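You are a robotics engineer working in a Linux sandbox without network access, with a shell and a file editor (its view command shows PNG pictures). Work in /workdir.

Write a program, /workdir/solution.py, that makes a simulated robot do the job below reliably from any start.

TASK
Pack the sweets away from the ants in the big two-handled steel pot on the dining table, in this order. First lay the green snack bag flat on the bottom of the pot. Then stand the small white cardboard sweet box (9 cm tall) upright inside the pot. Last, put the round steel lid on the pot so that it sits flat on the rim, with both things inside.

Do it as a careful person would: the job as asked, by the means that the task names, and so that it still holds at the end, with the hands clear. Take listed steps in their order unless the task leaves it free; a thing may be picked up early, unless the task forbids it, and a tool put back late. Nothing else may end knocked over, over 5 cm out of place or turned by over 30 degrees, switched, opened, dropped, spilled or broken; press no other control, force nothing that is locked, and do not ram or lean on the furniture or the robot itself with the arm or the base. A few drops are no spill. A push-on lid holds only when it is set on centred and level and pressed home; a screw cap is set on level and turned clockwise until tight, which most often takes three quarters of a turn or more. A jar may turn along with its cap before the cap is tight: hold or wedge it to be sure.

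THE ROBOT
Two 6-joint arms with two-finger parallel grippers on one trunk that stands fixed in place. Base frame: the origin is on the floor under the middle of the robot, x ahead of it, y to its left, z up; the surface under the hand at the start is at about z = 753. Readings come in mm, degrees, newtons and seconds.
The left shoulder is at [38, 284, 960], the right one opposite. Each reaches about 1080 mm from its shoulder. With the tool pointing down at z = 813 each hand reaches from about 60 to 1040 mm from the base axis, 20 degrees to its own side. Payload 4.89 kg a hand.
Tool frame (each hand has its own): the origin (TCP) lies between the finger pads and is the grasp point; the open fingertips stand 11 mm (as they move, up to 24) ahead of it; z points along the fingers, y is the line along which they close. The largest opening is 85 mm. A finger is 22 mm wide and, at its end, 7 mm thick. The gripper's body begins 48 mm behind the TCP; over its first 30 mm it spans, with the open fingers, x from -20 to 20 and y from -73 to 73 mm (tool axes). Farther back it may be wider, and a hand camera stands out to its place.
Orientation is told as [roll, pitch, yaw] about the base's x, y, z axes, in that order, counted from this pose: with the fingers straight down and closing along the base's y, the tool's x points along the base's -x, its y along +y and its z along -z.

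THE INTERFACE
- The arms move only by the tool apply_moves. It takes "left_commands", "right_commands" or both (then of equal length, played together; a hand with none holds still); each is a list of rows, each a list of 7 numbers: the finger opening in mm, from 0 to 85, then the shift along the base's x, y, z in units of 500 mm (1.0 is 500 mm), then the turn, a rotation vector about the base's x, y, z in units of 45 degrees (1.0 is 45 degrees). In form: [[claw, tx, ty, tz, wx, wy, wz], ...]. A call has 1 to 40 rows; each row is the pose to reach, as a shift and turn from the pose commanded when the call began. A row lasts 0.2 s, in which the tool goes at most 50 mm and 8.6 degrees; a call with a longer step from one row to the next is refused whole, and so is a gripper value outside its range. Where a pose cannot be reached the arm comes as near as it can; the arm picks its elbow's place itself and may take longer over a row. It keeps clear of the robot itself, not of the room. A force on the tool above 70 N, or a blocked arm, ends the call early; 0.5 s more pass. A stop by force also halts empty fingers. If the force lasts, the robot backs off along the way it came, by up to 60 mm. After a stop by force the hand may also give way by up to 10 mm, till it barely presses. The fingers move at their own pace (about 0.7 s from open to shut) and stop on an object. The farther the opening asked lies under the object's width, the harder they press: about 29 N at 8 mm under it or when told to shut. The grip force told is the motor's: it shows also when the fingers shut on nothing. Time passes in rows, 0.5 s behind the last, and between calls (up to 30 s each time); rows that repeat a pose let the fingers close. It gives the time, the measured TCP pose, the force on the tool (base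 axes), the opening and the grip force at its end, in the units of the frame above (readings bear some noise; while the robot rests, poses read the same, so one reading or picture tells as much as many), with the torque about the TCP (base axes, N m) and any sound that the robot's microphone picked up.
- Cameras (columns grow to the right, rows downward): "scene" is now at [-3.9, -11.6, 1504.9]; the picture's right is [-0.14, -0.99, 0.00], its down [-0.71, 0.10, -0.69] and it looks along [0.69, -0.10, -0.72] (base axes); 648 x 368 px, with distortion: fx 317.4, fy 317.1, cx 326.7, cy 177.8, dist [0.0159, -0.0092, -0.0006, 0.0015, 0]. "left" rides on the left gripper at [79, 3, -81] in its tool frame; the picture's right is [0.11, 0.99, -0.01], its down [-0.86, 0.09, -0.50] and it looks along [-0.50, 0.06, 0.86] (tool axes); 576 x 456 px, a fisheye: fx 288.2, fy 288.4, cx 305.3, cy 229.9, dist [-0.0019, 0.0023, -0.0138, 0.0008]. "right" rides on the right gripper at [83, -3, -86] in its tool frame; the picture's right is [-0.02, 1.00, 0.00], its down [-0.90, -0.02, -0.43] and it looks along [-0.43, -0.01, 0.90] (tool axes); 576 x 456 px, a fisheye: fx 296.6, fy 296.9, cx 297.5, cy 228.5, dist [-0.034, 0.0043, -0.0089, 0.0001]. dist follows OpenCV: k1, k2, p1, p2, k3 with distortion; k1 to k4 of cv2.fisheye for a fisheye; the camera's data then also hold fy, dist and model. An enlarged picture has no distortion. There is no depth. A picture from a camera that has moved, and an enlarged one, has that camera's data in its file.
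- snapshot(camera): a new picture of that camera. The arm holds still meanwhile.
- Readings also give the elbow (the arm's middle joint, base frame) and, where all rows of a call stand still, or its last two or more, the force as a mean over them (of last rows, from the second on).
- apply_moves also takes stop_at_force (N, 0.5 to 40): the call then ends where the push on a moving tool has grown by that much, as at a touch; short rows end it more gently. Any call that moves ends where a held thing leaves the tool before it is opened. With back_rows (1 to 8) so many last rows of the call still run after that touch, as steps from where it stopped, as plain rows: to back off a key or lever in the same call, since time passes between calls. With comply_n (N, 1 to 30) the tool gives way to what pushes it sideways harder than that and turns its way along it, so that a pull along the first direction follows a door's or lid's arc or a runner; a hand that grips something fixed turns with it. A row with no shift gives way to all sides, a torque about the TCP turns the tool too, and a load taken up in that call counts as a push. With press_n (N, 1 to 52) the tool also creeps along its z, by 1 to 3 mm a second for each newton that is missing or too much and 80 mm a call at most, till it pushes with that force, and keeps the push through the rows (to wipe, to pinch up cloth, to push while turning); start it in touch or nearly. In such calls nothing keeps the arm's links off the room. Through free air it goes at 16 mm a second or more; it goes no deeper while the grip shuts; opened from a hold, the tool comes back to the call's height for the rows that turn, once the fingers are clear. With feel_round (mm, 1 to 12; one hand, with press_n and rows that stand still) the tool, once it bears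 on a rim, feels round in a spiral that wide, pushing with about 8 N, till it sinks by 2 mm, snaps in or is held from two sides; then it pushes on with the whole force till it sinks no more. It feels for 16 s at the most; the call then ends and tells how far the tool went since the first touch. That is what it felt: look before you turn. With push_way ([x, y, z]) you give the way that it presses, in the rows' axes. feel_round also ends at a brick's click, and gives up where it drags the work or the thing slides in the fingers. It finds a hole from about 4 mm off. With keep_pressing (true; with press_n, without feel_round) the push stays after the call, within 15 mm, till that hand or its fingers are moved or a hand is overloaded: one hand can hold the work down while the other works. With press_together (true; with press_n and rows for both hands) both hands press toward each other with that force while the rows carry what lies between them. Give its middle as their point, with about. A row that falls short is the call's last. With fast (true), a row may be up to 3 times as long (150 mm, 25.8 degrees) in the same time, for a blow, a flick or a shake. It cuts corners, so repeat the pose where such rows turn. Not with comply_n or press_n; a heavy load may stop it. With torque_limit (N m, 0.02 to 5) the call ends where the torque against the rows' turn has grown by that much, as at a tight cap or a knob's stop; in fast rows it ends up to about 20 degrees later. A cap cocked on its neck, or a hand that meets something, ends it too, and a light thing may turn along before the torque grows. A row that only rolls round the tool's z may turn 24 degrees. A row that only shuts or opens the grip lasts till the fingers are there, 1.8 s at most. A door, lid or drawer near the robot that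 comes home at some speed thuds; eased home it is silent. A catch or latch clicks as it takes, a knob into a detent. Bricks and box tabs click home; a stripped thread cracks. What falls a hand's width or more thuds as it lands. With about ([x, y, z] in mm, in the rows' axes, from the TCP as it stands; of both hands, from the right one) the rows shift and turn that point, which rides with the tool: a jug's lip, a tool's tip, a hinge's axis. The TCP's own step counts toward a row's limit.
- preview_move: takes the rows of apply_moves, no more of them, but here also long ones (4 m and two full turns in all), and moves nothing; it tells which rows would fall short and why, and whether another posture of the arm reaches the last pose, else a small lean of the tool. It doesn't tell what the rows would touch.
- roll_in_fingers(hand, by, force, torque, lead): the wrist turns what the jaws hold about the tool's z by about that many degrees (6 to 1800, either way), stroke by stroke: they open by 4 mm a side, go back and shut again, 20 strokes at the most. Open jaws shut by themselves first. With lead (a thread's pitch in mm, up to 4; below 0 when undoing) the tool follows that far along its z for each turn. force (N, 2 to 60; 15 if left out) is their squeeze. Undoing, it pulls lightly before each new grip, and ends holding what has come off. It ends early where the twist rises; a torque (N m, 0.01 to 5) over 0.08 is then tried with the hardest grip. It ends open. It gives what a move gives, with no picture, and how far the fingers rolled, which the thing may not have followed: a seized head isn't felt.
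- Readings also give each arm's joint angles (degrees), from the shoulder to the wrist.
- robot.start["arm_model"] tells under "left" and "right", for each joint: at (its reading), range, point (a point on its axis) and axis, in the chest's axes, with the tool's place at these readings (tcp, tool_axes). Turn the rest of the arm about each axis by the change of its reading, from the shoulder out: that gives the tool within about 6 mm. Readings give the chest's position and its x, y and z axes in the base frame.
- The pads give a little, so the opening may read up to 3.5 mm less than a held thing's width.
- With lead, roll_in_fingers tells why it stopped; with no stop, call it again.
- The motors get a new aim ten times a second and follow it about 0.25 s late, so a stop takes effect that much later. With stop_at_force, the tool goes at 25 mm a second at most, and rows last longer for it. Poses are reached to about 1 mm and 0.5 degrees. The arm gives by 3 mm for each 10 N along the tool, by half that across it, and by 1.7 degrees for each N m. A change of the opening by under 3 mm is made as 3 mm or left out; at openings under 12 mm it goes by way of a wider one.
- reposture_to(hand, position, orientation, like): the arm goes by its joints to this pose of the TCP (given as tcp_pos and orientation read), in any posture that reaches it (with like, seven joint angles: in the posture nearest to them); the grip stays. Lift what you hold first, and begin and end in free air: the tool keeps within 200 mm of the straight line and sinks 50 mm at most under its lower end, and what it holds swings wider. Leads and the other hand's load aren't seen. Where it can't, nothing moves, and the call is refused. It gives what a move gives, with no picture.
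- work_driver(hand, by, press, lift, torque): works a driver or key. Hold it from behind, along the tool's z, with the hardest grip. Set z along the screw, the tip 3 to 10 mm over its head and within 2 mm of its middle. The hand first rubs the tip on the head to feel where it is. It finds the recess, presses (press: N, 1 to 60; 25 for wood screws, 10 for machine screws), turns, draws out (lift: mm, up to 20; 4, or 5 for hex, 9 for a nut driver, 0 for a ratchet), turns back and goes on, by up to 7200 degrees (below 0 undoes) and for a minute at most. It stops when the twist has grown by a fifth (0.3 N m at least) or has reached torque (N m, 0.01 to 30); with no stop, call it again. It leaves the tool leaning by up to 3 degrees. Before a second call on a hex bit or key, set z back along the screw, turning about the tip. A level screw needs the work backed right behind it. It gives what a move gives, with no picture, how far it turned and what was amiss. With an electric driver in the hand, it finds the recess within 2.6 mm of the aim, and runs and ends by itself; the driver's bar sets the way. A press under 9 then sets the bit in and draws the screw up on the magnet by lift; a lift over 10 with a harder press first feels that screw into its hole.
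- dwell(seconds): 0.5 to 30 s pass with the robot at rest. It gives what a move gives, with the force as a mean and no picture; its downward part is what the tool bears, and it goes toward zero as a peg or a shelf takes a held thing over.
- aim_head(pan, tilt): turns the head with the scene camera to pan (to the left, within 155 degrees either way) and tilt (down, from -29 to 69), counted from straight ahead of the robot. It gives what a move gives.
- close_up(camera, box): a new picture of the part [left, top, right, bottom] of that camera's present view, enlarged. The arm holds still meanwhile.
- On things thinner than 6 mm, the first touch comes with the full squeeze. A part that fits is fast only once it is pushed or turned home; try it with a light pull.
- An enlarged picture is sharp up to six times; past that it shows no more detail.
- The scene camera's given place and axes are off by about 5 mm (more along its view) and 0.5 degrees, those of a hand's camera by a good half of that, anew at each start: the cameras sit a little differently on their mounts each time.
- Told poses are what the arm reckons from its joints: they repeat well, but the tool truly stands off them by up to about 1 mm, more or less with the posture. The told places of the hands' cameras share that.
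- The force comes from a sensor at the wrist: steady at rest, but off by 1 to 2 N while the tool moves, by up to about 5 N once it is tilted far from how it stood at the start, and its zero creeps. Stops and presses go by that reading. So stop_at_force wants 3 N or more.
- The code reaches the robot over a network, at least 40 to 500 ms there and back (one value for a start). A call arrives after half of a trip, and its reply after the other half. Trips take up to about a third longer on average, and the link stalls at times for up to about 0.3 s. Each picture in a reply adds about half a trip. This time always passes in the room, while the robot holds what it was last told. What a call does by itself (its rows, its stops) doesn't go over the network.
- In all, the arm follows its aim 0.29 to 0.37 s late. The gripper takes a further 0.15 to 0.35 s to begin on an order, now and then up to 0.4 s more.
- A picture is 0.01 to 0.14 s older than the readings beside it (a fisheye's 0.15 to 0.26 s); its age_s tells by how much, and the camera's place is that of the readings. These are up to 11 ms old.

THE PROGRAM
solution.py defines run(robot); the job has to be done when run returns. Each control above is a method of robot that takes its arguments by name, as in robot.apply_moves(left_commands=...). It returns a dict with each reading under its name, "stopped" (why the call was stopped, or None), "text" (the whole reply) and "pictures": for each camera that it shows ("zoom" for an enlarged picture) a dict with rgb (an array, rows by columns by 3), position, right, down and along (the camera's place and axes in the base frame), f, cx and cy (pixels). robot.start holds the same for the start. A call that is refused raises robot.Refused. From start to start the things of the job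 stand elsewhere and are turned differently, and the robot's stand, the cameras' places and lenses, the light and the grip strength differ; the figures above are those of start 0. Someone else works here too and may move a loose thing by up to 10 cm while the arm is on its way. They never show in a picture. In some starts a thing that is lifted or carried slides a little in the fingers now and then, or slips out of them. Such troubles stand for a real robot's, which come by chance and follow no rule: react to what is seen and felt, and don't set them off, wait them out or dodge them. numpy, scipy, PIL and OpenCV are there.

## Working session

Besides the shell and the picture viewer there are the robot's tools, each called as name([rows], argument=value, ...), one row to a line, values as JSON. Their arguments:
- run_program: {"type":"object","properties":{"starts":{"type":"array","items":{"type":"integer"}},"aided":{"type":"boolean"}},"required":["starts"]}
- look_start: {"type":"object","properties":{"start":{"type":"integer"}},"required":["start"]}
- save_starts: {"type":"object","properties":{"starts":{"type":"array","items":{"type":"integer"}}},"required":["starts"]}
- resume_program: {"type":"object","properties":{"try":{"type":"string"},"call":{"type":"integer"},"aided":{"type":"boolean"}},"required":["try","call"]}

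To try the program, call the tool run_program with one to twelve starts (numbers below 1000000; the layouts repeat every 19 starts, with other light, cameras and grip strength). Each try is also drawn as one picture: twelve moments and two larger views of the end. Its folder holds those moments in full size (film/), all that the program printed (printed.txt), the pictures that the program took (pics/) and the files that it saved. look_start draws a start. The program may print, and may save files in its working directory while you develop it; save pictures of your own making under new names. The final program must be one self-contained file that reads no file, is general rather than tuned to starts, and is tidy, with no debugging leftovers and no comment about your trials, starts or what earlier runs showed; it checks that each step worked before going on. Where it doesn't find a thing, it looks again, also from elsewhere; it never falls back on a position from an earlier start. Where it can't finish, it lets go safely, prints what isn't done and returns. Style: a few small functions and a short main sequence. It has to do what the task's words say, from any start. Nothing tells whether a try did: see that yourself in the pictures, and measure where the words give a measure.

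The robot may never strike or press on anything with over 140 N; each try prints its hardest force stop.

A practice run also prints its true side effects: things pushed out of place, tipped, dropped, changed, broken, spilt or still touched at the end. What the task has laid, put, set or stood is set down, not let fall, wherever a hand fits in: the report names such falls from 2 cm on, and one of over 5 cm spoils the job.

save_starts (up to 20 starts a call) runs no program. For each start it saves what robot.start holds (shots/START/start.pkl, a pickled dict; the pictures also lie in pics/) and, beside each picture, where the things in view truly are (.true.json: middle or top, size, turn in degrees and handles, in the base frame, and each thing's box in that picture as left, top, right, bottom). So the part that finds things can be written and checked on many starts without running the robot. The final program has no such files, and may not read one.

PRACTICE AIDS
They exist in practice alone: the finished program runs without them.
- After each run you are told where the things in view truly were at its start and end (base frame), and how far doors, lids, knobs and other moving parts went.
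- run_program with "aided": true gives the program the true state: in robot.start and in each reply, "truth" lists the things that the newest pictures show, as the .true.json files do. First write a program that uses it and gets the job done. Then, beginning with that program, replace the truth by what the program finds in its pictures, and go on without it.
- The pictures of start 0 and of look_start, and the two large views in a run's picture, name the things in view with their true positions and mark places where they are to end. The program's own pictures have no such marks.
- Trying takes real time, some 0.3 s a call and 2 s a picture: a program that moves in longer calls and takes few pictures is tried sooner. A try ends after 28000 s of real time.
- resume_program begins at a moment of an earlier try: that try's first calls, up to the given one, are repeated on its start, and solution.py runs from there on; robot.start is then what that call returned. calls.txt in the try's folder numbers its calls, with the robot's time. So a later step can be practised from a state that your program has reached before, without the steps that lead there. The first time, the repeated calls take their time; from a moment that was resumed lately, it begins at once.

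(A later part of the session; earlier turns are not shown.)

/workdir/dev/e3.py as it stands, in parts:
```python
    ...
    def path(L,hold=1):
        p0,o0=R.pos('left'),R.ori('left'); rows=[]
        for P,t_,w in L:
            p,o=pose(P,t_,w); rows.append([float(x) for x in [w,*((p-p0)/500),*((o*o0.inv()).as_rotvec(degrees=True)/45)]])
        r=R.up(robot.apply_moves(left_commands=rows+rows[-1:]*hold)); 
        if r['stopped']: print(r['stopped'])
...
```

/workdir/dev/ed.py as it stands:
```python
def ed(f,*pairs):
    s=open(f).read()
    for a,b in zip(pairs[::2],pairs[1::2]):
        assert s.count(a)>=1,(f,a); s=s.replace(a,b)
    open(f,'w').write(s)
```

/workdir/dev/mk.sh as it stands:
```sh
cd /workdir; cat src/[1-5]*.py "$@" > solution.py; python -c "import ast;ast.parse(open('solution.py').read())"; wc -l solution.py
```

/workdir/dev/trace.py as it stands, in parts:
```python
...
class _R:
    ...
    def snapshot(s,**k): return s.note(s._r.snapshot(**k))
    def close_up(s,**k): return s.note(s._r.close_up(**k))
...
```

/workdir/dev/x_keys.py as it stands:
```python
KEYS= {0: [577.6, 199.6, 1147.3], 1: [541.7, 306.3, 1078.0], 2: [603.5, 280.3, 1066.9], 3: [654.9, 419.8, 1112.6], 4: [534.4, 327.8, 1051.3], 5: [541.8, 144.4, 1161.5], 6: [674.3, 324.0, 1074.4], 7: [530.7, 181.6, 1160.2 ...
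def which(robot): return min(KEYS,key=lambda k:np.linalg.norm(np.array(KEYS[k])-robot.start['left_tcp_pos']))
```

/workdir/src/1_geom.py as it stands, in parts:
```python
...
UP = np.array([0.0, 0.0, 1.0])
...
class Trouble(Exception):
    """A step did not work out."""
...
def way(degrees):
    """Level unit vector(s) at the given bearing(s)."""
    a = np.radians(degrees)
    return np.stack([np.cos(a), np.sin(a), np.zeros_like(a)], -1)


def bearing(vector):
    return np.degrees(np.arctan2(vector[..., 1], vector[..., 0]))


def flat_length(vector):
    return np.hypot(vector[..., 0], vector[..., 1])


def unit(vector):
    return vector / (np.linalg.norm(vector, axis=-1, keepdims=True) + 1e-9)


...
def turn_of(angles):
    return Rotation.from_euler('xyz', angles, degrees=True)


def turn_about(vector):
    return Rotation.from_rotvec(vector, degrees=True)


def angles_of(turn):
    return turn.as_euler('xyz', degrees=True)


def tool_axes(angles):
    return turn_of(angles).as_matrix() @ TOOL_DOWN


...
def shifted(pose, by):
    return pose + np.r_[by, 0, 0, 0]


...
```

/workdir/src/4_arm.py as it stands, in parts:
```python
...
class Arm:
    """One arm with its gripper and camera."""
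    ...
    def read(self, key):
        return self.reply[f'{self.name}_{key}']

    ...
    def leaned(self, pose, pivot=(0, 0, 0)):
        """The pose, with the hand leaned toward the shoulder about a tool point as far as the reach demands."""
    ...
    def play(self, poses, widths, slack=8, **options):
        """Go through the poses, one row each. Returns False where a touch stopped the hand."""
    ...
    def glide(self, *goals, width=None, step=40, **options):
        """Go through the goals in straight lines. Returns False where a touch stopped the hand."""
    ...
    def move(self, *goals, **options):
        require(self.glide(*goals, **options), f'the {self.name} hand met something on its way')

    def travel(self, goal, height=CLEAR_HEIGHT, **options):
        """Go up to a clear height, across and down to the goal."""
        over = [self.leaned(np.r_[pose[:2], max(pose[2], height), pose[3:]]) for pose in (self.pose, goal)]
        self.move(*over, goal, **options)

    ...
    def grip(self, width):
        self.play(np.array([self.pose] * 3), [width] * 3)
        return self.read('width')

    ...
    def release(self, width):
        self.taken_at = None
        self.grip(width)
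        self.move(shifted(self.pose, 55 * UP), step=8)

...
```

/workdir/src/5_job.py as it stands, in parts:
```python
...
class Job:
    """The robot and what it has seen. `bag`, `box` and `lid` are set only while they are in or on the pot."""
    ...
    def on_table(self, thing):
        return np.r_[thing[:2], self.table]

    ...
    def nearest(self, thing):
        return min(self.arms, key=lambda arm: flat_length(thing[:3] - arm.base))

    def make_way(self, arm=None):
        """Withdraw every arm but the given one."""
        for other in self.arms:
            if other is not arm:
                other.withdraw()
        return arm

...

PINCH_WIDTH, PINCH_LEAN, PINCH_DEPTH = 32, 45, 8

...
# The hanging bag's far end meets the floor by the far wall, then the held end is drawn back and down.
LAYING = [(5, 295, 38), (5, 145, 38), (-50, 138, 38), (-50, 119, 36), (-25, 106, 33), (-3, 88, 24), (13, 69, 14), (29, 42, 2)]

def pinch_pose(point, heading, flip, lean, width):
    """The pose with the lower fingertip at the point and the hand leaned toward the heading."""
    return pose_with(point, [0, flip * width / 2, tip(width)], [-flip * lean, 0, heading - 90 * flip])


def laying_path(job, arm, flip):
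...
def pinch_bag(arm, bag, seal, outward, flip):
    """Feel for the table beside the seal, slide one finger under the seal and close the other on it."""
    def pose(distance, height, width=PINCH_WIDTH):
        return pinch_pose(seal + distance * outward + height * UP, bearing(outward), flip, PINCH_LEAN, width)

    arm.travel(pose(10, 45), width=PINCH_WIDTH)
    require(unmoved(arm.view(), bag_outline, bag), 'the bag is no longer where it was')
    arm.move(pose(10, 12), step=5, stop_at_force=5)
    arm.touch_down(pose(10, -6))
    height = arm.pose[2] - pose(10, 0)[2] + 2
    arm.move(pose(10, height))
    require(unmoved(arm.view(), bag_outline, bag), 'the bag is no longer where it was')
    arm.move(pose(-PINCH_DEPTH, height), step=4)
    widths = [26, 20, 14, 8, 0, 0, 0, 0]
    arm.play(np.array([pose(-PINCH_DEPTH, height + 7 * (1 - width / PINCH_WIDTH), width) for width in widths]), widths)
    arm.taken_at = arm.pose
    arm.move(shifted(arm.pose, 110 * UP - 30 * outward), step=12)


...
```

```bash
cd /workdir && ls -tr dev; ls runs | cut -c1-3 | uniq -c; for r in runs/00[1-5]_*; do echo $r; wc -l < $r/solution.py; head -c 900 $r/printed.txt; echo; done | cut -c1-220 | head -80
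```

```text
summ.py
m0.png
m1.png
m2.png
m3.png
mont.py
e1.py
keys.py
e2.py
lib.py
e3.py
e4.py
grid.py
v2.png
e5.py
a1.py
o.sh
pick.py
data.py
t_cal.py
cal_009_start0.pkl
cal_009_start17.pkl
cal_009_start5.pkl
cal_009_start6.pkl
cal_010_start0.pkl
cal_010_start1.pkl
cal_010_start10.pkl
cal_010_start11.pkl
cal_010_start2.pkl
cal_010_start3.pkl
cal_010_start4.pkl
cal_010_start5.pkl
cal_010_start6.pkl
cal_010_start7.pkl
cal_010_start8.pkl
cal_010_start9.pkl
t2.py
t_obs.py
t3.py
t4.py
src_v1
mk.sh
t_plan.py
st.py
inpot.py
depth.py
ed.py
trace.py
d2.py
t5.py
x_bag.py
x_keys.py
x_pinch.py
v.png
x_lay.py
      1 002
      1 003
      6 004
      3 005
      1 006
      1 007
      1 008
      4 009
     12 010
      3 011
      3 012
     12 013
      9 014
      8 015
     12 016
      4 017
runs/002_start0
23
[{'name': 'coconut candy bag', 'centre': [526.0, -121.0, 767.0], 'corners': [[471.0, -53.0, 769.0], [471.0, -189.0, 770.0], [580.0, -189.0, 770.0], [580.0, -54.0, 769.0]], 'top_z': 781.0}, {'name': 'sweet box', 'centre':
runs/003_start0
55
l t 3.5 [525.6, 69.4, 882.4] [0.1, -24.9, -90.3] F [-0.9, 0.9, 1.0] w 85.1 ff 0.1  
r t 6.7 [526.2, -120.9, 872.8] [0.1, 0.1, 90.0] F [0.4, 0.2, 0.4] w 85.1 ff 0.0  
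r t 8.5 [525.3, -121.5, 798.0] [-0.1, 0.2, 90.1] F [0.9, 0.1, 0.6] w 85.1 ff 0.0  [('left_mean force', [-1.31, 0.55, 1.06]), ('right_mean force', [0.78, 0.27, 0.43])]
r t 10.8 [526.3, -120.6, 792.5] [-0.1, 0.2, 90.1] F [0.4, 0.3, 0.3] w 85.1 ff 0.1  [('left_mean force', [-1.29, 0.6, 0.96]), ('right_mean force', [0.13, 0.39, 0.05])]
r t 12.8 [526.2, -120.6, 787.9] [-0.1, 0.2, 90.1] F [-0.2, 0.2, 0.1] w 85.1 ff 0.1  [('left_mean force', [-1.28, 0.59, 1.01]), ('right_mean force', [-0.11, 0.26, 0.17])]
r t 14.6 [526.2, -121.6, 784.2] [-0.1, 0.2, 90.1] F [0.1, 0.4, 0.2] w 85.1 ff 0.0  [('left_mean force', [-1.31, 0.59, 1.02]), ('right_mean force', [0.2, 0.47, 0.03])]
   bag [526.0, -121.0, 766.0] [[470.0, -54.0, 768.0], [473.0, -
runs/004_start0
64
variant (85, 40, 0, 3)
l t 3.4 [526.5, 89.0, 883.1] [0.3, -30.1, -90.3] F [-1.7, 0.9, 0.3] w 85.1 ff 0.1  
r t 6.6 [525.9, -120.9, 913.2] [-0.1, 0.0, 89.3] F [0.4, 0.4, 0.1] w 85.1 ff 0.1  
r t 8.4 [526.2, -121.5, 807.4] [0.2, 0.2, 89.7] F [0.0, 0.1, 0.5] w 85.1 ff 0.1  
r t 11.8 [526.4, -120.2, 769.4] [0.1, -0.4, 89.2] F [-0.1, 0.6, 4.1] w 85.1 ff 0.4  
   bag [526.0, -121.0, 765.0] [[472.0, -55.0, 765.0], [471.0, -187.0, 767.0], [579.0, -188.0, 766.0], [579.0, -55.0, 764.0]] 784.0
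r t 17.2 [526.0, -119.9, 782.4] [-0.4, -0.2, 89.1] F [-1.0, 0.1, 8.6] w 41.9 ff 5.4  
   bag [526.0, -122.0, 770.0] [[472.0, -68.0, 754.0], [472.0, -174.0, 777.0], [579.0, -161.0, 799.0], [582.0, -75.0, 757.0]] 799.0
r t 21.0 [525.5, -120.7, 838.6] [-0.2, -0.2, 89.1] F [0.2, 0.1, -0.2] w 40.0 ff 0.0  
   bag [523.0, -122.0, 820.0] [[467.0, -168.0, 827.0], [571.0, -164.0, 854.0], [578.0, -77.0, 811.0], [473.0,
runs/004_start1
64
variant (85, 20, 0, 3)
l t 3.5 [520.2, 154.0, 885.5] [0.2, -30.0, -90.1] F [-0.4, 1.8, 2.3] w 85.2 ff 0.1  
r t 7.2 [520.9, -56.4, 916.1] [-0.2, 0.2, 96.0] F [0.8, 0.1, -0.5] w 85.2 ff 0.0  
r t 9.3 [520.9, -55.5, 810.7] [0.1, -0.1, 95.5] F [1.3, 0.0, 0.0] w 85.2 ff 0.1  
r t 13.0 [521.2, -56.1, 772.3] [0.1, -0.1, 96.0] F [0.6, -0.4, 4.7] w 85.2 ff 0.4  
   bag [521.0, -56.0, 769.0] [[461.0, 4.0, 769.0], [474.0, -127.0, 769.0], [581.0, -117.0, 769.0], [567.0, 15.0, 769.0]] 787.0
r t 19.6 [522.8, -55.6, 788.7] [0.1, -0.1, 96.0] F [2.3, 1.1, 13.5] w 22.3 ff 11.3  
   bag [516.0, -57.0, 778.0] [[481.0, -24.0, 779.0], [488.0, -97.0, 778.0], [574.0, -98.0, 781.0], [563.0, -2.0, 776.0]] 813.0
r t 24.2 [521.2, -56.1, 842.6] [0.2, 0.0, 96.0] F [0.1, 0.0, -0.6] w 20.8 ff 3.4  
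   bag [520.0, -56.0, 823.0] [[463.0, -21.0, 834.0], [473.0, -101.0, 835.0], [576.0, -81.0, 838.0], [569.0, -19.0, 838.0]
runs/004_start2
64
variant (85, 60, 0, 0)
l t 3.3 [517.8, 98.8, 875.5] [-0.3, -30.0, -89.8] F [0.5, -0.4, -0.9] w 85.2 ff 0.0  
r t 6.6 [517.8, -110.7, 905.5] [-0.2, 0.0, 94.2] F [-0.4, -0.1, 0.1] w 85.2 ff 0.1  
r t 8.1 [518.2, -111.6, 801.6] [0.2, 0.0, 94.0] F [0.3, -0.6, 0.4] w 85.2 ff 0.1  
r t 11.6 [518.4, -110.4, 760.4] [0.0, -0.1, 94.5] F [0.2, -0.3, 8.4] w 86.4 ff 2.6  
   bag [518.0, -111.0, 759.0] [[459.0, -50.0, 760.0], [469.0, -179.0, 761.0], [577.0, -171.0, 759.0], [566.0, -41.0, 758.0]] 778.0
r t 15.2 [519.5, -109.8, 769.1] [-0.3, -0.2, 94.6] F [0.5, 0.5, 9.6] w 59.2 ff 7.3  
   bag [517.0, -112.0, 761.0] [[455.0, -61.0, 755.0], [467.0, -174.0, 768.0], [577.0, -166.0, 762.0], [564.0, -46.0, 754.0]] 785.0
r t 17.2 [517.4, -110.6, 799.0] [-0.2, -0.2, 94.6] F [-0.6, 0.0, -0.9] w 57.2 ff 0.1 stopped in row 6 (right hand): the held thing left the tool; the commanded pose is now the measured one 
 
runs/004_start3
64
variant (85, 45, 7, 2)
l t 3.6 [478.8, 201.0, 885.7] [0.2, -30.0, -90.3] F [-0.5, -1.2, 0.3] w 85.0 ff 0.1  
r t 7.3 [485.8, -8.1, 916.3] [-0.2, 0.1, 96.5] F [-0.2, 0.1, 0.3] w 85.0 ff 0.0  
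r t 9.4 [486.6, -7.9, 810.9] [0.0, 0.1, 96.4] F [0.0, -0.1, 0.5] w 85.0 ff 0.1  
r t 13.0 [486.3, -8.0, 770.5] [0.2, -0.4, 95.8] F [0.4, 0.5, 3.2] w 85.0 ff 0.4  
   bag [475.0, -9.0, 773.0] [[417.0, 53.0, 759.0], [431.0, -81.0, 759.0], [534.0, -68.0, 787.0], [521.0, 61.0, 787.0]] 800.0
r t 18.8 [486.3, -8.5, 782.0] [0.3, -0.5, 95.8] F [-0.7, 0.9, 5.7] w 43.3 ff 2.6  
   bag [486.0, -7.0, 779.0] [[432.0, 50.0, 757.0], [448.0, -77.0, 757.0], [543.0, -44.0, 799.0], [535.0, 49.0, 793.0]] 818.0
r t 22.8 [485.6, -8.7, 830.8] [0.1, -0.5, 95.8] F [0.1, 0.4, -0.1] w 45.2 ff 0.1 stopped in row 9 (right hand): the held thing left the tool; the commanded pose is now the measured one 
   bag [475.0, -10.0, 778.0
runs/004_start4
64
variant (50, 0, 0, 14)
l t 3.4 [576.7, 170.2, 873.4] [0.0, -30.1, -90.1] F [1.6, 1.2, -1.9] w 85.2 ff 0.1  
r t 6.7 [576.9, -39.6, 903.1] [0.3, 0.1, 96.8] F [-0.5, -0.1, 0.3] w 50.0 ff 0.0  
r t 8.5 [577.0, -40.7, 798.2] [-0.2, -0.3, 96.7] F [-0.3, -0.2, 0.8] w 50.0 ff 0.1  
r t 10.9 [577.3, -39.7, 778.0] [0.0, 0.3, 96.7] F [0.0, -0.2, 2.5] w 50.4 ff 0.1  
   bag [576.0, -40.0, 756.0] [[517.0, 20.0, 754.0], [532.0, -112.0, 754.0], [636.0, -100.0, 758.0], [620.0, 31.0, 758.0]] 774.0
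r t 17.6 [577.9, -38.8, 787.3] [-0.3, 0.2, 96.6] F [-0.1, -0.1, 15.7] w 1.6 ff 35.6  
   bag [578.0, -40.0, 765.0] [[518.0, 1.0, 777.0], [534.0, -97.0, 783.0], [637.0, -83.0, 773.0], [625.0, 18.0, 772.0]] 792.0
r t 21.3 [576.7, -39.4, 840.6] [0.0, 0.3, 96.7] F [0.1, 0.1, 0.0] w 1.6 ff 35.9  
   bag [576.0, -42.0, 808.0] [[523.0, -17.0, 833.0], [543.0, -96.0, 837.0], [636.0, -68.0, 801.0], [615.0, 9.0, 792.0]] 
runs/004_start5
64
variant (85, 0, 0, 3)
l t 3.3 [565.8, -11.6, 883.2] [0.1, -29.8, -90.1] F [-1.4, -0.9, 0.4] w 85.2 ff 0.0  
r t 6.4 [565.6, -220.9, 913.0] [0.0, 0.2, 84.9] F [0.8, -0.6, 0.0] w 85.2 ff 0.1  
r t 8.1 [566.8, -221.1, 807.9] [0.0, 0.1, 84.8] F [0.1, 0.4, 0.0] w 85.2 ff 0.0  
r t 11.4 [566.2, -221.0, 768.7] [-0.2, -0.4, 84.3] F [-0.3, 0.0, 4.8] w 85.2 ff 0.8  
   bag [566.0, -221.0, 766.0] [[518.0, -151.0, 765.0], [506.0, -281.0, 767.0], [613.0, -291.0, 766.0], [625.0, -160.0, 766.0]] 784.0
```

```bash
cd /workdir && cat > dev/x_carry.py <<'E'

VAR=(55,14,0,10,2)
def run(robot):
    np.set_printoptions(precision=0,suppress=True,linewidth=200,legacy='1.25')
    lean,depth,z0,z1,slow=VAR
    T={}; n=[0]; out=open('out.txt','w',buffering=1)
    def note(r): T.update({t['name']:t for t in r['truth'] if 'centre' in t}); return r
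    def snap(box=(190,170,420,380)):
        r=note(robot.close_up(camera=arm.name,box=list(box))); cv2.imwrite('c%02d.png'%n[0],r['pictures']['zoom']['rgb'][...,::-1]); n[0]+=1
    note(robot.start); job=Job(robot); job.make_way(); note(robot.snapshot(camera='scene'))
    p=T['stock pot']; job.table=p['foot_top_z'][0]; job.pot=np.r_[p['centre'][:2],job.table+150,118]
    C=np.array(T['coconut candy bag']['corners']); order=np.argsort(-C[:,1]); m=C[order[:2]].mean(0); outward=unit((m-C.mean(0))*[1,1,0]); seal=job.on_table(m); flip=1
    arm=job.nearest(job.pot)
    def pose(distance, height, width=PINCH_WIDTH): return pinch_pose(seal + distance * outward + height * UP, bearing(outward), flip, lean, width)
    def tell(s):
        snap(); B=T['coconut candy bag']; f=lambda p:(np.array(p)-arm.pose[:3])@tool_axes(arm.pose[3:])-[0,0,24]
        C=f(B['corners']); C=C[np.argsort(np.linalg.norm(C,axis=1))][:2]
        print(s,round(arm.reply['t']),'mid',f(B['centre']),*C[np.argsort(C[:,0])],'w%s'%int(10*arm.read('width')),'f%d'%arm.read('finger_force'),file=out)
    arm.travel(pose(6, 25), width=PINCH_WIDTH); h=5.7
    arm.move(pose(6, h+z0),pose(-depth, h+z0), step=4); tell('under')
    widths=[w for w in (26,20,14,8) for _ in range(slow)]+[0]*4
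    arm.play(np.array([pose(-depth, h+z0 + (z1-z0) * (1 - w / PINCH_WIDTH), w) for w in widths]), widths); tell('pinch')
    arm.move(shifted(arm.pose, 55 * UP - 15 * outward), step=12); tell('55')
    arm.move(shifted(arm.pose, 55 * UP - 15 * outward), step=12); tell('110')
    over, lowered, *laying = laying_path(job, arm, flip)
    arm.move(arm.leaned(np.r_[arm.pose[:2],over[2],arm.pose[3:]]),step=30); tell('up')
    arm.reply=robot.dwell(seconds=8); tell('dwell')
    arm.travel(over, over[2], step=30); tell('over')
    arm.move(lowered, step=15); tell('low')
    arm.glide(*laying, step=5, stop_at_force=9)
    arm.release(PINCH_WIDTH)
E
sh dev/mk.sh dev/x_carry.py
```

```text
927 solution.py
```

run_program(starts=[38,48,57,45], aided=true)

```text
start 38: the program ran to its end; ended at 62 s after 23 calls; force stops 0; side effects: none; picture: runs/018_start38/film.png
truly, at the start (base frame, mm): coconut candy bag middle [526.0, -121.0, 767.0]; sweet box middle [564.0, -243.0, 798.0], turned -96.0 degrees; pot lid middle [572.0, 138.0, 774.0], turned 72.0 degrees; stock pot middle [852.0, -3.0, 828.0], turned 73.0 degrees; vitamin tub middle [742.0, -351.0, 931.0], turned 133.0 degrees; tea box middle [492.0, -390.0, 795.0], turned 57.0 degrees; milk powder tin middle [746.0, -354.0, 831.0], turned 132.0 degrees; small glass middle [483.0, -463.0, 796.0], turned 76.0 degrees
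truly, at the end (base frame, mm): coconut candy bag middle [871.0, 2.0, 774.0]; stock pot top [852.0, -3.0, 758.0], turned 73.0 degrees; sweet box middle [564.0, -243.0, 798.0], turned -96.0 degrees; pot lid middle [572.0, 138.0, 774.0], turned 72.0 degrees; stock pot middle [852.0, -3.0, 828.0], turned 73.0 degrees; tea glass middle [793.0, -218.0, 808.0], turned 101.0 degrees; vitamin tub middle [742.0, -351.0, 931.0], turned 133.0 degrees; milk powder tin middle [746.0, -354.0, 831.0], turned 132.0 degrees; china spoon middle [1042.0, -253.0, 759.0], turned -29.0 degrees; omelette plate middle [899.0, -388.0, 765.0], turned 30.0 degrees; rice tub middle [1225.0, 23.0, 801.0], turned 99.0 degrees; dining chair middle [836.0, 100.0, 505.0], turned -1.0 degrees; soup bowl middle [1241.0, -158.0, 791.0], turned 93.0 degrees

start 48: the program ran to its end; ended at 51 s after 23 calls; force stops 0; side effects: none; picture: runs/018_start48/film.png
truly, at the start (base frame, mm): coconut candy bag middle [573.0, -169.0, 755.0]; sweet box middle [686.0, -242.0, 783.0], turned -155.0 degrees; pot lid middle [605.0, 99.0, 763.0], turned 107.0 degrees; stock pot middle [875.0, 8.0, 816.0], turned 103.0 degrees; vitamin tub middle [817.0, -376.0, 916.0], turned 137.0 degrees; tea box middle [569.0, -447.0, 781.0], turned 106.0 degrees; tea glass middle [796.0, -231.0, 796.0], turned 138.0 degrees
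truly, at the end (base frame, mm): coconut candy bag middle [884.0, 0.0, 763.0]; stock pot top [875.0, 8.0, 746.0], turned 103.0 degrees; sweet box middle [686.0, -242.0, 783.0], turned -155.0 degrees; pot lid middle [605.0, 99.0, 763.0], turned 107.0 degrees; stock pot middle [875.0, 8.0, 816.0], turned 103.0 degrees; tea glass middle [796.0, -231.0, 796.0], turned 138.0 degrees; vitamin tub middle [817.0, -376.0, 916.0], turned 137.0 degrees; milk powder tin middle [820.0, -379.0, 819.0], turned 137.0 degrees; omelette plate middle [986.0, -343.0, 755.0], turned 98.0 degrees; rice tub middle [1246.0, 69.0, 792.0], turned 107.0 degrees; dining chair middle [851.0, 93.0, 494.0], turned 7.0 degrees; tea box middle [569.0, -447.0, 781.0], turned 106.0 degrees; small glass middle [595.0, -513.0, 784.0], turned 94.0 degrees

start 57: the program ran to its end; ended at 55 s after 23 calls; force stops 0; side effects: none; picture: runs/018_start57/film.png
truly, at the start (base frame, mm): coconut candy bag middle [526.0, -121.0, 767.0]; sweet box middle [564.0, -243.0, 798.0], turned -96.0 degrees; pot lid middle [572.0, 138.0, 774.0], turned 72.0 degrees; stock pot middle [852.0, -3.0, 828.0], turned 73.0 degrees; vitamin tub middle [743.0, -350.0, 931.0], turned 133.0 degrees; milk powder tin middle [746.0, -354.0, 831.0], turned 132.0 degrees; tea glass middle [793.0, -217.0, 808.0], turned 101.0 degrees; tea box middle [492.0, -390.0, 795.0], turned 57.0 degrees; small glass middle [483.0, -463.0, 796.0], turned 76.0 degrees; omelette plate middle [900.0, -388.0, 765.0], turned 30.0 degrees
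truly, at the end (base frame, mm): coconut candy bag middle [860.0, 7.0, 775.0]; stock pot top [852.0, -3.0, 758.0], turned 73.0 degrees; sweet box middle [564.0, -243.0, 798.0], turned -96.0 degrees; pot lid middle [572.0, 138.0, 774.0], turned 72.0 degrees; stock pot middle [852.0, -3.0, 828.0], turned 73.0 degrees; tea glass middle [793.0, -217.0, 808.0], turned 101.0 degrees; vitamin tub middle [743.0, -350.0, 931.0], turned 133.0 degrees; milk powder tin middle [746.0, -354.0, 831.0], turned 132.0 degrees; china spoon middle [1042.0, -252.0, 759.0], turned -29.0 degrees; omelette plate middle [900.0, -388.0, 765.0], turned 30.0 degrees; rice tub middle [1225.0, 23.0, 801.0], turned 99.0 degrees; dining chair middle [836.0, 101.0, 505.0], turned -1.0 degrees; soup bowl middle [1241.0, -157.0, 791.0], turned 93.0 degrees

start 45: the program ran to its end; ended at 55 s after 23 calls; force stops 0; side effects: none; picture: runs/018_start45/film.png
truly, at the start (base frame, mm): coconut candy bag middle [484.0, -205.0, 770.0]; sweet box middle [460.0, -342.0, 800.0], turned -74.0 degrees; pot lid middle [531.0, 47.0, 778.0], turned 79.0 degrees; stock pot middle [806.0, -58.0, 831.0], turned 98.0 degrees; vitamin tub middle [594.0, -426.0, 936.0], turned 138.0 degrees; milk powder tin middle [598.0, -429.0, 836.0], turned 138.0 degrees; tea box middle [450.0, -483.0, 798.0], turned 94.0 degrees; tea glass middle [761.0, -313.0, 811.0], turned 125.0 degrees; small glass middle [476.0, -548.0, 799.0], turned 107.0 degrees
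truly, at the end (base frame, mm): coconut candy bag middle [821.0, -45.0, 775.0]; stock pot top [806.0, -58.0, 761.0], turned 98.0 degrees; sweet box middle [460.0, -342.0, 800.0], turned -74.0 degrees; pot lid middle [531.0, 47.0, 778.0], turned 79.0 degrees; stock pot middle [806.0, -58.0, 831.0], turned 98.0 degrees; tea glass middle [761.0, -313.0, 811.0], turned 125.0 degrees; omelette plate middle [879.0, -416.0, 770.0], turned 92.0 degrees; vitamin tub middle [594.0, -426.0, 936.0], turned 138.0 degrees; milk powder tin middle [598.0, -429.0, 836.0], turned 138.0 degrees; rice tub middle [1176.0, -29.0, 805.0], turned 101.0 degrees; dining chair middle [784.0, 30.0, 509.0], turned 1.0 degrees
```

```bash
cd /workdir && for d in runs/018_*; do echo $d; cat $d/out.txt | tr -s ' ' | sed 's/\.//g'; done
```

```text
runs/018_start38
under 15 mid [ -1 -21 39] [-54 15 -18] [ 55 15 -17] w324 f0
pinch 19 mid [ -2 -31 46] [-56 3 -13] [ 53 3 -12] w0 f42
55 22 mid [-3 0 55] [-56 1 -14] [ 53 2 -12] w0 f42
110 24 mid [ 0 27 49] [-56 -0 -12] [ 52 -9 -12] w0 f42
up 27 mid [-10 29 46] [-51 0 -24] [54 -9 -0] w0 f43
dwell 37 mid [-9 35 42] [-50 1 -25] [ 54 -10 1] w0 f43
over 44 mid [-4 22 49] [-52 5 -20] [ 55 -10 -7] w0 f44
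low 48 mid [-2 18 50] [-52 5 -19] [ 54 -10 -9] w0 f43
runs/018_start45
under 14 mid [ -0 -21 38] [-52 16 -19] [ 57 14 -17] w316 f0
pinch 17 mid [ 1 -31 47] [-53 6 -11] [ 55 1 -12] w3 f29
55 19 mid [ 0 1 55] [-52 8 -12] [ 55 -0 -14] w3 f29
110 22 mid [-2 26 49] [-52 8 -13] [ 55 -2 -11] w0 f29
up 24 mid [-2 31 46] [-52 8 -14] [ 54 -1 -10] w0 f30
dwell 33 mid [-8 34 45] [-51 5 -18] [56 -0 -3] w0 f29
over 39 mid [-6 29 48] [-52 7 -14] [55 -2 -4] w3 f30
low 42 mid [-6 30 47] [-52 6 -14] [53 -3 -5] w3 f29
runs/018_start48
under 14 mid [ -0 -22 39] [-54 15 -19] [ 56 13 -17] w314 f0
pinch 17 mid [ 1 -30 44] [-52 3 -15] [ 57 1 -13] w7 f17
55 19 mid [ 3 1 53] [-52 -3 -13] [ 57 -3 -15] w7 f17
110 21 mid [15 20 43] [-51 9 -12] [ 45 -26 -22] w7 f17
up 23 mid [18 21 40] [-51 10 -12] [-45 20 9] w7 f17
dwell 32 mid [-8 28 31] [ 54 15 -14] [ 54 11 -26] w11 f18
over 35 mid [-2 27 36] [55 -5 -6] [ 55 -7 -17] w7 f17
low 38 mid [-6 28 35] [55 1 -2] [ 56 -2 -14] w11 f18
runs/018_start57
under 14 mid [ -2 -22 39] [-52 16 -19] [ 57 13 -16] w315 f0
pinch 17 mid [ 3 -31 47] [-53 2 -13] [ 56 2 -13] w3 f25
55 19 mid [ 6 0 54] [-52 0 -11] [ 57 -0 -17] w3 f24
110 21 mid [ 9 26 47] [-52 5 -12] [ 53 -20 -13] w3 f24
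up 24 mid [11 22 47] [-52 7 -11] [ 51 -22 -16] w3 f25
dwell 32 mid [ 9 35 41] [-52 3 -12] [ 54 -18 -11] w3 f24
over 39 mid [10 32 42] [-51 6 -13] [-51 11 -3] w3 f25
low 42 mid [11 31 43] [-51 6 -12] [-50 11 -2] w3 f24
```

```bash
cd /workdir && cat > dev/x_soft.py <<'E'

def run(robot):
    np.set_printoptions(precision=0,suppress=True,linewidth=200,legacy='1.25')
    lean,depth,z0,z1,slow=(55,18,0,10,2)
    T={}; n=[0]; out=open('out.txt','w',buffering=1)
    def note(r): T.update({t['name']:t for t in r['truth'] if 'centre' in t}); return r
    def snap(box=(190,170,420,380)):
        r=note(robot.close_up(camera=arm.name,box=list(box))); cv2.imwrite('c%02d.png'%n[0],r['pictures']['zoom']['rgb'][...,::-1]); n[0]+=1
    note(robot.start); job=Job(robot); job.make_way(); note(robot.snapshot(camera='scene'))
    p=T['stock pot']; job.table=p['foot_top_z'][0]; job.pot=np.r_[p['centre'][:2],job.table+150,118]
    arm=job.nearest(job.pot); flip=1
    def pose(distance, height, width=PINCH_WIDTH): return pinch_pose(seal + distance * outward + height * UP, bearing(outward), flip, lean, width)
    def tell(s):
        snap(); B=T['coconut candy bag']; f=lambda p:(np.array(p)-arm.pose[:3])@tool_axes(arm.pose[3:])-[0,0,24]
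        C=f(B['corners']); C=C[np.argsort(np.linalg.norm(C,axis=1))][:2]
        print(s,round(arm.reply['t']),'mid',f(B['centre']),*C[np.argsort(C[:,0])],'w%s'%int(10*arm.read('width')),'f%d'%arm.read('finger_force'),file=out)
    for shut in (3,2,1.2,0.6):
        C=np.array(T['coconut candy bag']['corners']); order=np.argsort(-C[:,1]); m=C[order[:2]].mean(0); outward=unit((m-C.mean(0))*[1,1,0]); seal=job.on_table(m)
        if shut==3: arm.travel(pose(6, 25), width=PINCH_WIDTH)
        h=5.7
        arm.move(pose(6,25),pose(6, h+z0),pose(-depth, h+z0), step=4,width=PINCH_WIDTH)
        widths=[w for w in (26,20,14,8) for _ in range(slow)]+[shut]*4
        arm.play(np.array([pose(-depth, h+z0 + (z1-z0) * (1 - w / PINCH_WIDTH), w) for w in widths]), widths); tell('PINCH %d'%(10*shut))
        p0=arm.pose; arc=[shifted(p0,120*np.sin(a)*UP-120*(1-np.cos(a))*outward) for a in np.radians([0,25,50,75])]
        try:
            arm.move(*arc[1:], shifted(arc[-1],40*UP), step=12); tell('up')
            arm.reply=robot.dwell(seconds=8); tell('dwell')
            arm.move(*arc[::-1],step=6); arm.release(PINCH_WIDTH)
        except Trouble as t: print(t,file=out)
        snap()
E
sh dev/mk.sh dev/x_soft.py
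```

```text
926 solution.py
```

run_program(starts=[38,48,45], aided=true)

```text
start 38: the program ran to its end; ended at 110 s after 36 calls; force stops 0; side effects: none; picture: runs/019_start38/film.png
truly, at the start (base frame, mm): coconut candy bag middle [526.0, -121.0, 767.0]; sweet box middle [564.0, -243.0, 798.0], turned -96.0 degrees; pot lid middle [572.0, 138.0, 774.0], turned 72.0 degrees; stock pot middle [852.0, -3.0, 828.0], turned 73.0 degrees; vitamin tub middle [742.0, -351.0, 931.0], turned 133.0 degrees; tea box middle [492.0, -390.0, 795.0], turned 57.0 degrees; milk powder tin middle [746.0, -354.0, 831.0], turned 132.0 degrees; small glass middle [483.0, -463.0, 796.0], turned 76.0 degrees
truly, at the end (base frame, mm): coconut candy bag middle [513.0, -153.0, 769.0]; sweet box middle [564.0, -243.0, 798.0], turned -96.0 degrees; pot lid middle [572.0, 138.0, 774.0], turned 72.0 degrees; stock pot middle [852.0, -3.0, 828.0], turned 73.0 degrees; tea box middle [492.0, -390.0, 795.0], turned 57.0 degrees; tea glass middle [793.0, -218.0, 808.0], turned 101.0 degrees; milk powder tin middle [746.0, -354.0, 831.0], turned 132.0 degrees; vitamin tub middle [742.0, -351.0, 931.0], turned 133.0 degrees; small glass middle [483.0, -463.0, 796.0], turned 76.0 degrees

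start 48: the program ran to its end; ended at 116 s after 42 calls; force stops 0; side effects: none; picture: runs/019_start48/film.png
truly, at the start (base frame, mm): coconut candy bag middle [573.0, -169.0, 755.0]; sweet box middle [686.0, -242.0, 783.0], turned -155.0 degrees; pot lid middle [605.0, 99.0, 763.0], turned 107.0 degrees; stock pot middle [875.0, 8.0, 816.0], turned 103.0 degrees; vitamin tub middle [817.0, -376.0, 916.0], turned 137.0 degrees; tea box middle [569.0, -447.0, 781.0], turned 106.0 degrees; tea glass middle [796.0, -231.0, 796.0], turned 138.0 degrees
truly, at the end (base frame, mm): coconut candy bag middle [573.0, -202.0, 757.0]; sweet box middle [686.0, -242.0, 783.0], turned -155.0 degrees; pot lid middle [605.0, 99.0, 763.0], turned 107.0 degrees; stock pot middle [875.0, 8.0, 816.0], turned 103.0 degrees; tea glass middle [796.0, -231.0, 796.0], turned 138.0 degrees; tea box middle [569.0, -447.0, 781.0], turned 106.0 degrees; milk powder tin middle [820.0, -379.0, 819.0], turned 137.0 degrees; vitamin tub middle [817.0, -376.0, 916.0], turned 137.0 degrees; small glass middle [595.0, -513.0, 784.0], turned 94.0 degrees

start 45: the program ran to its end; ended at 147 s after 48 calls; force stops 0; side effects: none; picture: runs/019_start45/film.png
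truly, at the start (base frame, mm): coconut candy bag middle [484.0, -205.0, 770.0]; sweet box middle [460.0, -342.0, 800.0], turned -74.0 degrees; pot lid middle [531.0, 47.0, 778.0], turned 79.0 degrees; stock pot middle [806.0, -58.0, 831.0], turned 98.0 degrees; vitamin tub middle [594.0, -426.0, 936.0], turned 138.0 degrees; milk powder tin middle [598.0, -429.0, 836.0], turned 138.0 degrees; tea box middle [450.0, -483.0, 798.0], turned 94.0 degrees; tea glass middle [761.0, -313.0, 811.0], turned 125.0 degrees; small glass middle [476.0, -548.0, 799.0], turned 107.0 degrees
truly, at the end (base frame, mm): coconut candy bag middle [443.0, -210.0, 772.0]; sweet box middle [460.0, -342.0, 800.0], turned -74.0 degrees; pot lid middle [531.0, 47.0, 778.0], turned 79.0 degrees; stock pot middle [806.0, -58.0, 831.0], turned 98.0 degrees; milk powder tin middle [598.0, -429.0, 836.0], turned 138.0 degrees; vitamin tub middle [594.0, -426.0, 936.0], turned 138.0 degrees; tea glass middle [761.0, -313.0, 811.0], turned 125.0 degrees; tea box middle [450.0, -483.0, 798.0], turned 94.0 degrees; small glass middle [476.0, -548.0, 799.0], turned 107.0 degrees
```

```bash
cd /workdir && for d in runs/019_*; do echo $d; cat $d/out.txt | tr -s ' ' | sed 's/\.//g'; done
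```

```text
runs/019_start38
PINCH 30 19 mid [ -2 -30 47] [-56 2 -12] [ 53 2 -13] w20 f0
the load slipped out of the fingers
PINCH 20 29 mid [ -1 -31 44] [-51 6 -16] [ 57 2 -13] w20 f0
the load slipped out of the fingers
PINCH 12 44 mid [ 3 -29 41] [-48 12 -15] [ 58 6 -14] w4 f43
up 49 mid [-5 30 38] [-43 4 -16] [ 58 13 -15] w4 f43
dwell 58 mid [-3 31 38] [-42 3 -14] [ 57 14 -18] w4 f44
PINCH 6 81 mid [ 3 -28 38] [-53 5 -16] [ 52 11 -21] w4 f43
up 86 mid [-2 31 34] [-54 -9 -18] [ 48 12 -20] w4 f43
dwell 96 mid [-13 30 36] [-48 -19 -23] [ 50 14 -11] w4 f43
runs/019_start45
PINCH 30 18 mid [ 1 -31 48] [-52 2 -12] [ 57 2 -11] w27 f0
up 23 mid [ 2 143 72] [-55 102 124] [ 55 100 127] w27 f0
dwell 32 mid [ 2 142 72] [-55 102 124] [ 55 100 127] w27 f0
PINCH 20 53 mid [ 8 -28 41] [-55 0 -11] [ 51 14 -21] w17 f0
up 58 mid [ 0 25 43] [-47 -24 -10] [ 53 8 -25] w17 f0
dwell 66 mid [ 2 25 43] [-47 -24 -9] [ 52 7 -26] w17 f0
PINCH 12 87 mid [ 1 -27 39] [-55 3 -19] [ 51 13 -17] w17 f0
up 92 mid [-4 30 40] [-48 -22 -10] [ 54 6 -20] w17 f0
dwell 101 mid [-1 32 40] [-48 -21 -7] [ 53 5 -22] w17 f0
PINCH 6 121 mid [ -0 -28 40] [-55 9 -16] [ 50 11 -17] w7 f21
up 126 mid [-3 23 43] [-56 -6 -16] [ 51 -4 -18] w7 f21
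dwell 135 mid [-5 27 40] [-57 -7 -15] [ 50 -7 -16] w7 f21
runs/019_start48
PINCH 30 18 mid [ 0 -31 48] [-52 2 -14] [ 57 1 -11] w33 f0
the load slipped out of the fingers
PINCH 20 26 mid [ -0 -25 37] [-54 7 -23] [ 55 7 -21] w15 f4
up 30 mid [-0 21 38] [-53 -8 -23] [ 54 -9 -22] w15 f5
dwell 39 mid [-0 21 38] [-54 -8 -23] [ 54 -9 -22] w15 f4
PINCH 12 58 mid [ 2 -26 37] [-40 9 -30] [ 65 6 -13] w11 f23
up 63 mid [ 3 19 40] [-34 8 -31] [ 67 1 -12] w11 f22
dwell 72 mid [-3 18 43] [-32 9 -30] [70 3 1] w11 f21
PINCH 6 91 mid [ -1 -29 39] [-54 6 -18] [ 54 9 -16] w7 f17
up 96 mid [ 5 32 34] [-53 -1 -9] [ 53 -6 -26] w7 f16
dwell 105 mid [ 7 31 35] [-52 2 -10] [ 53 -11 -25] w7 f16
```

```bash
cd /workdir && cat dev/ed.py && python3 - <<'E'
import sys; sys.path.insert(0,'dev')
from ed import ed
ed('src/5_job.py',
"PINCH_WIDTH, PINCH_LEAN, PINCH_DEPTH = 32, 45, 8","PINCH_WIDTH, PINCH_LEAN, PINCH_DEPTH = 32, 52, 13",
"LAYING = [(5, 295, 38), (5, 145, 38), (-50, 138, 38), (-50, 119, 36), (-25, 106, 33), (-3, 88, 24), (13, 69, 14), (29, 42, 2)]",
"LAYING = [(-5, 295, 38), (-15, 155, 38), (-62, 140, 32), (-62, 127, 32), (-36, 119, 34), (-8, 105, 28), (14, 87, 17), (29, 67, 7),\n          (38, 47, 0)]",
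"widths = [26, 20, 14, 8, 0, 0, 0, 0]","widths = [26, 26, 20, 20, 14, 14, 8, 8, 0, 0, 0, 0]",
"height + 7 * (1 - width / PINCH_WIDTH)","height + 9 * (1 - width / PINCH_WIDTH)")
E
cat > dev/x_force.py <<'E'


# ================= forced mishaps (practice only)
_DONE=set(); _MODE={}
def _once(k):
    if k in _MODE['m'] and k not in _DONE: _DONE.add(k); print('FORCE',k); return True
def _drop(arm):
    arm.taken_at=None; arm.grip(min(85,arm.read('width')+25)); raise Trouble('forced drop')
_pb=pinch_bag
def pinch_bag(arm,*a):
    _pb(arm,*a)
    if _once('bag_low'): _drop(arm)
    if _once('bag_high'): arm.move(shifted(arm.pose,[40,0,120])); _drop(arm)
_take=take
def take(arm,name,*a):
    _take(arm,name,*a); job=_J['job']
    def tilt(v):
        p=shifted(arm.pose,25*UP); arm.move(np.r_[p[:3],angles_of(turn_of(p[3:])*turn_about(np.array(v)))],slack=50)
    if name=='box':
        if _once('box_x'): tilt([28,0,0]); _drop(arm)
        if _once('box_y'): tilt([0,-40,0]); _drop(arm)
        if _once('box_high'): arm.move(arm.leaned(shifted(arm.pose,150*UP))); _drop(arm)
    if name=='lid':
        if _once('lid_high'): arm.move(shifted(arm.pose,130*UP)); _drop(arm)
_sd=Arm.set_down
def _set(arm,pose,width):
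    job=_J['job']
    if width!=70 and flat_length(pose[:3]-job.pot[:3])<120:
        if _once('box_pot'): _drop(arm)
        if _once('box_pot_low'): arm.move(shifted(pose,50*UP+20*way(bearing(job.pot[:3]-pose[:3]))),step=10); _drop(arm)
    if width==70:
        for d in (8,25,70):
            if _once('lid_%d'%d): arm.move(shifted(arm.pose,[-d,0,0])); _drop(arm)
    _sd(arm,pose,width)
Arm.set_down=_set
_run2=run
def run(robot):
    _MODE['m']=MODES.get(which(robot),'').split(); _run2(robot)
E
cat > dev/x_modes.py <<'E'

MODES={13:'bag_low box_x lid_8',17:'bag_high lid_25',3:'box_y lid_high',6:'box_x lid_70',0:'bag_high box_pot_low',1:'bag_low box_pot',4:'box_high lid_25',5:'box_y lid_70'}
E
sh dev/mk.sh dev/trace.py dev/x_keys.py dev/x_modes.py dev/x_force.py; python3 -c "print([(s,s%19) for s in (51,55,60,63,57,58,61,62)])"; grep -h "left_tcp_pos" -r runs/016_start3*/printed.txt | head -2
```

```text
def ed(f,*pairs):
    s=open(f).read()
    for a,b in zip(pairs[::2],pairs[1::2]):
        assert s.count(a)>=1,(f,a); s=s.replace(a,b)
    open(f,'w').write(s)
1008 solution.py
[(51, 13), (55, 17), (60, 3), (63, 6), (57, 0), (58, 1), (61, 4), (62, 5)]
```

```bash
cd /workdir && ls shots | tr '\n' ' '; ls shots/3 shots/3/pics; python3 - <<'E'
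import json,glob
K={}
for s in range(19):
    for f in glob.glob(f'shots/{s}/**/*scene*.true.json',recursive=True):
        T=json.load(open(f)); T=T if isinstance(T,list) else T.get('things',T)
        for t in T:
            if t['name']=='stock pot' and 'centre' in t: K[s]=t['centre'][:2]
print(K)
open('dev/x_keys.py','w').write(f"\nKEYS={K}\ndef which(robot):\n    p=[t['centre'][:2] for t in robot.start['truth'] if t['name']=='stock pot' and 'centre' in t][0]\n    return min(KEYS,key=lambda k:np.linalg.norm(np.array(KEYS[k])-p))\n")
E
sh dev/mk.sh dev/trace.py dev/x_keys.py dev/x_modes.py dev/x_force.py
```

```text
0 1 10 11 12 13 14 15 16 17 18 2 3 4 5 6 7 8 9 shots/3:
pics
start.pkl

shots/3/pics:
000_left.json
000_left.png
000_left.true.json
000_right.json
000_right.png
000_right.true.json
000_scene.json
000_scene.png
000_scene.true.json
{0: [852.0, -3.0], 1: [827.0, 100.0], 2: [826.0, 51.0], 3: [781.0, 158.0], 4: [871.0, 129.0], 5: [889.0, -115.0], 6: [901.0, 41.0], 7: [806.0, -58.0], 8: [864.0, -37.0], 9: [898.0, 76.0], 10: [875.0, 8.0], 11: [813.0, -151.0], 12: [800.0, 57.0], 13: [809.0, -72.0], 14: [815.0, 142.0], 15: [850.0, 25.0], 16: [826.0, 90.0], 17: [802.0, -86.0], 18: [910.0, 166.0]}
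1011 solution.py
```

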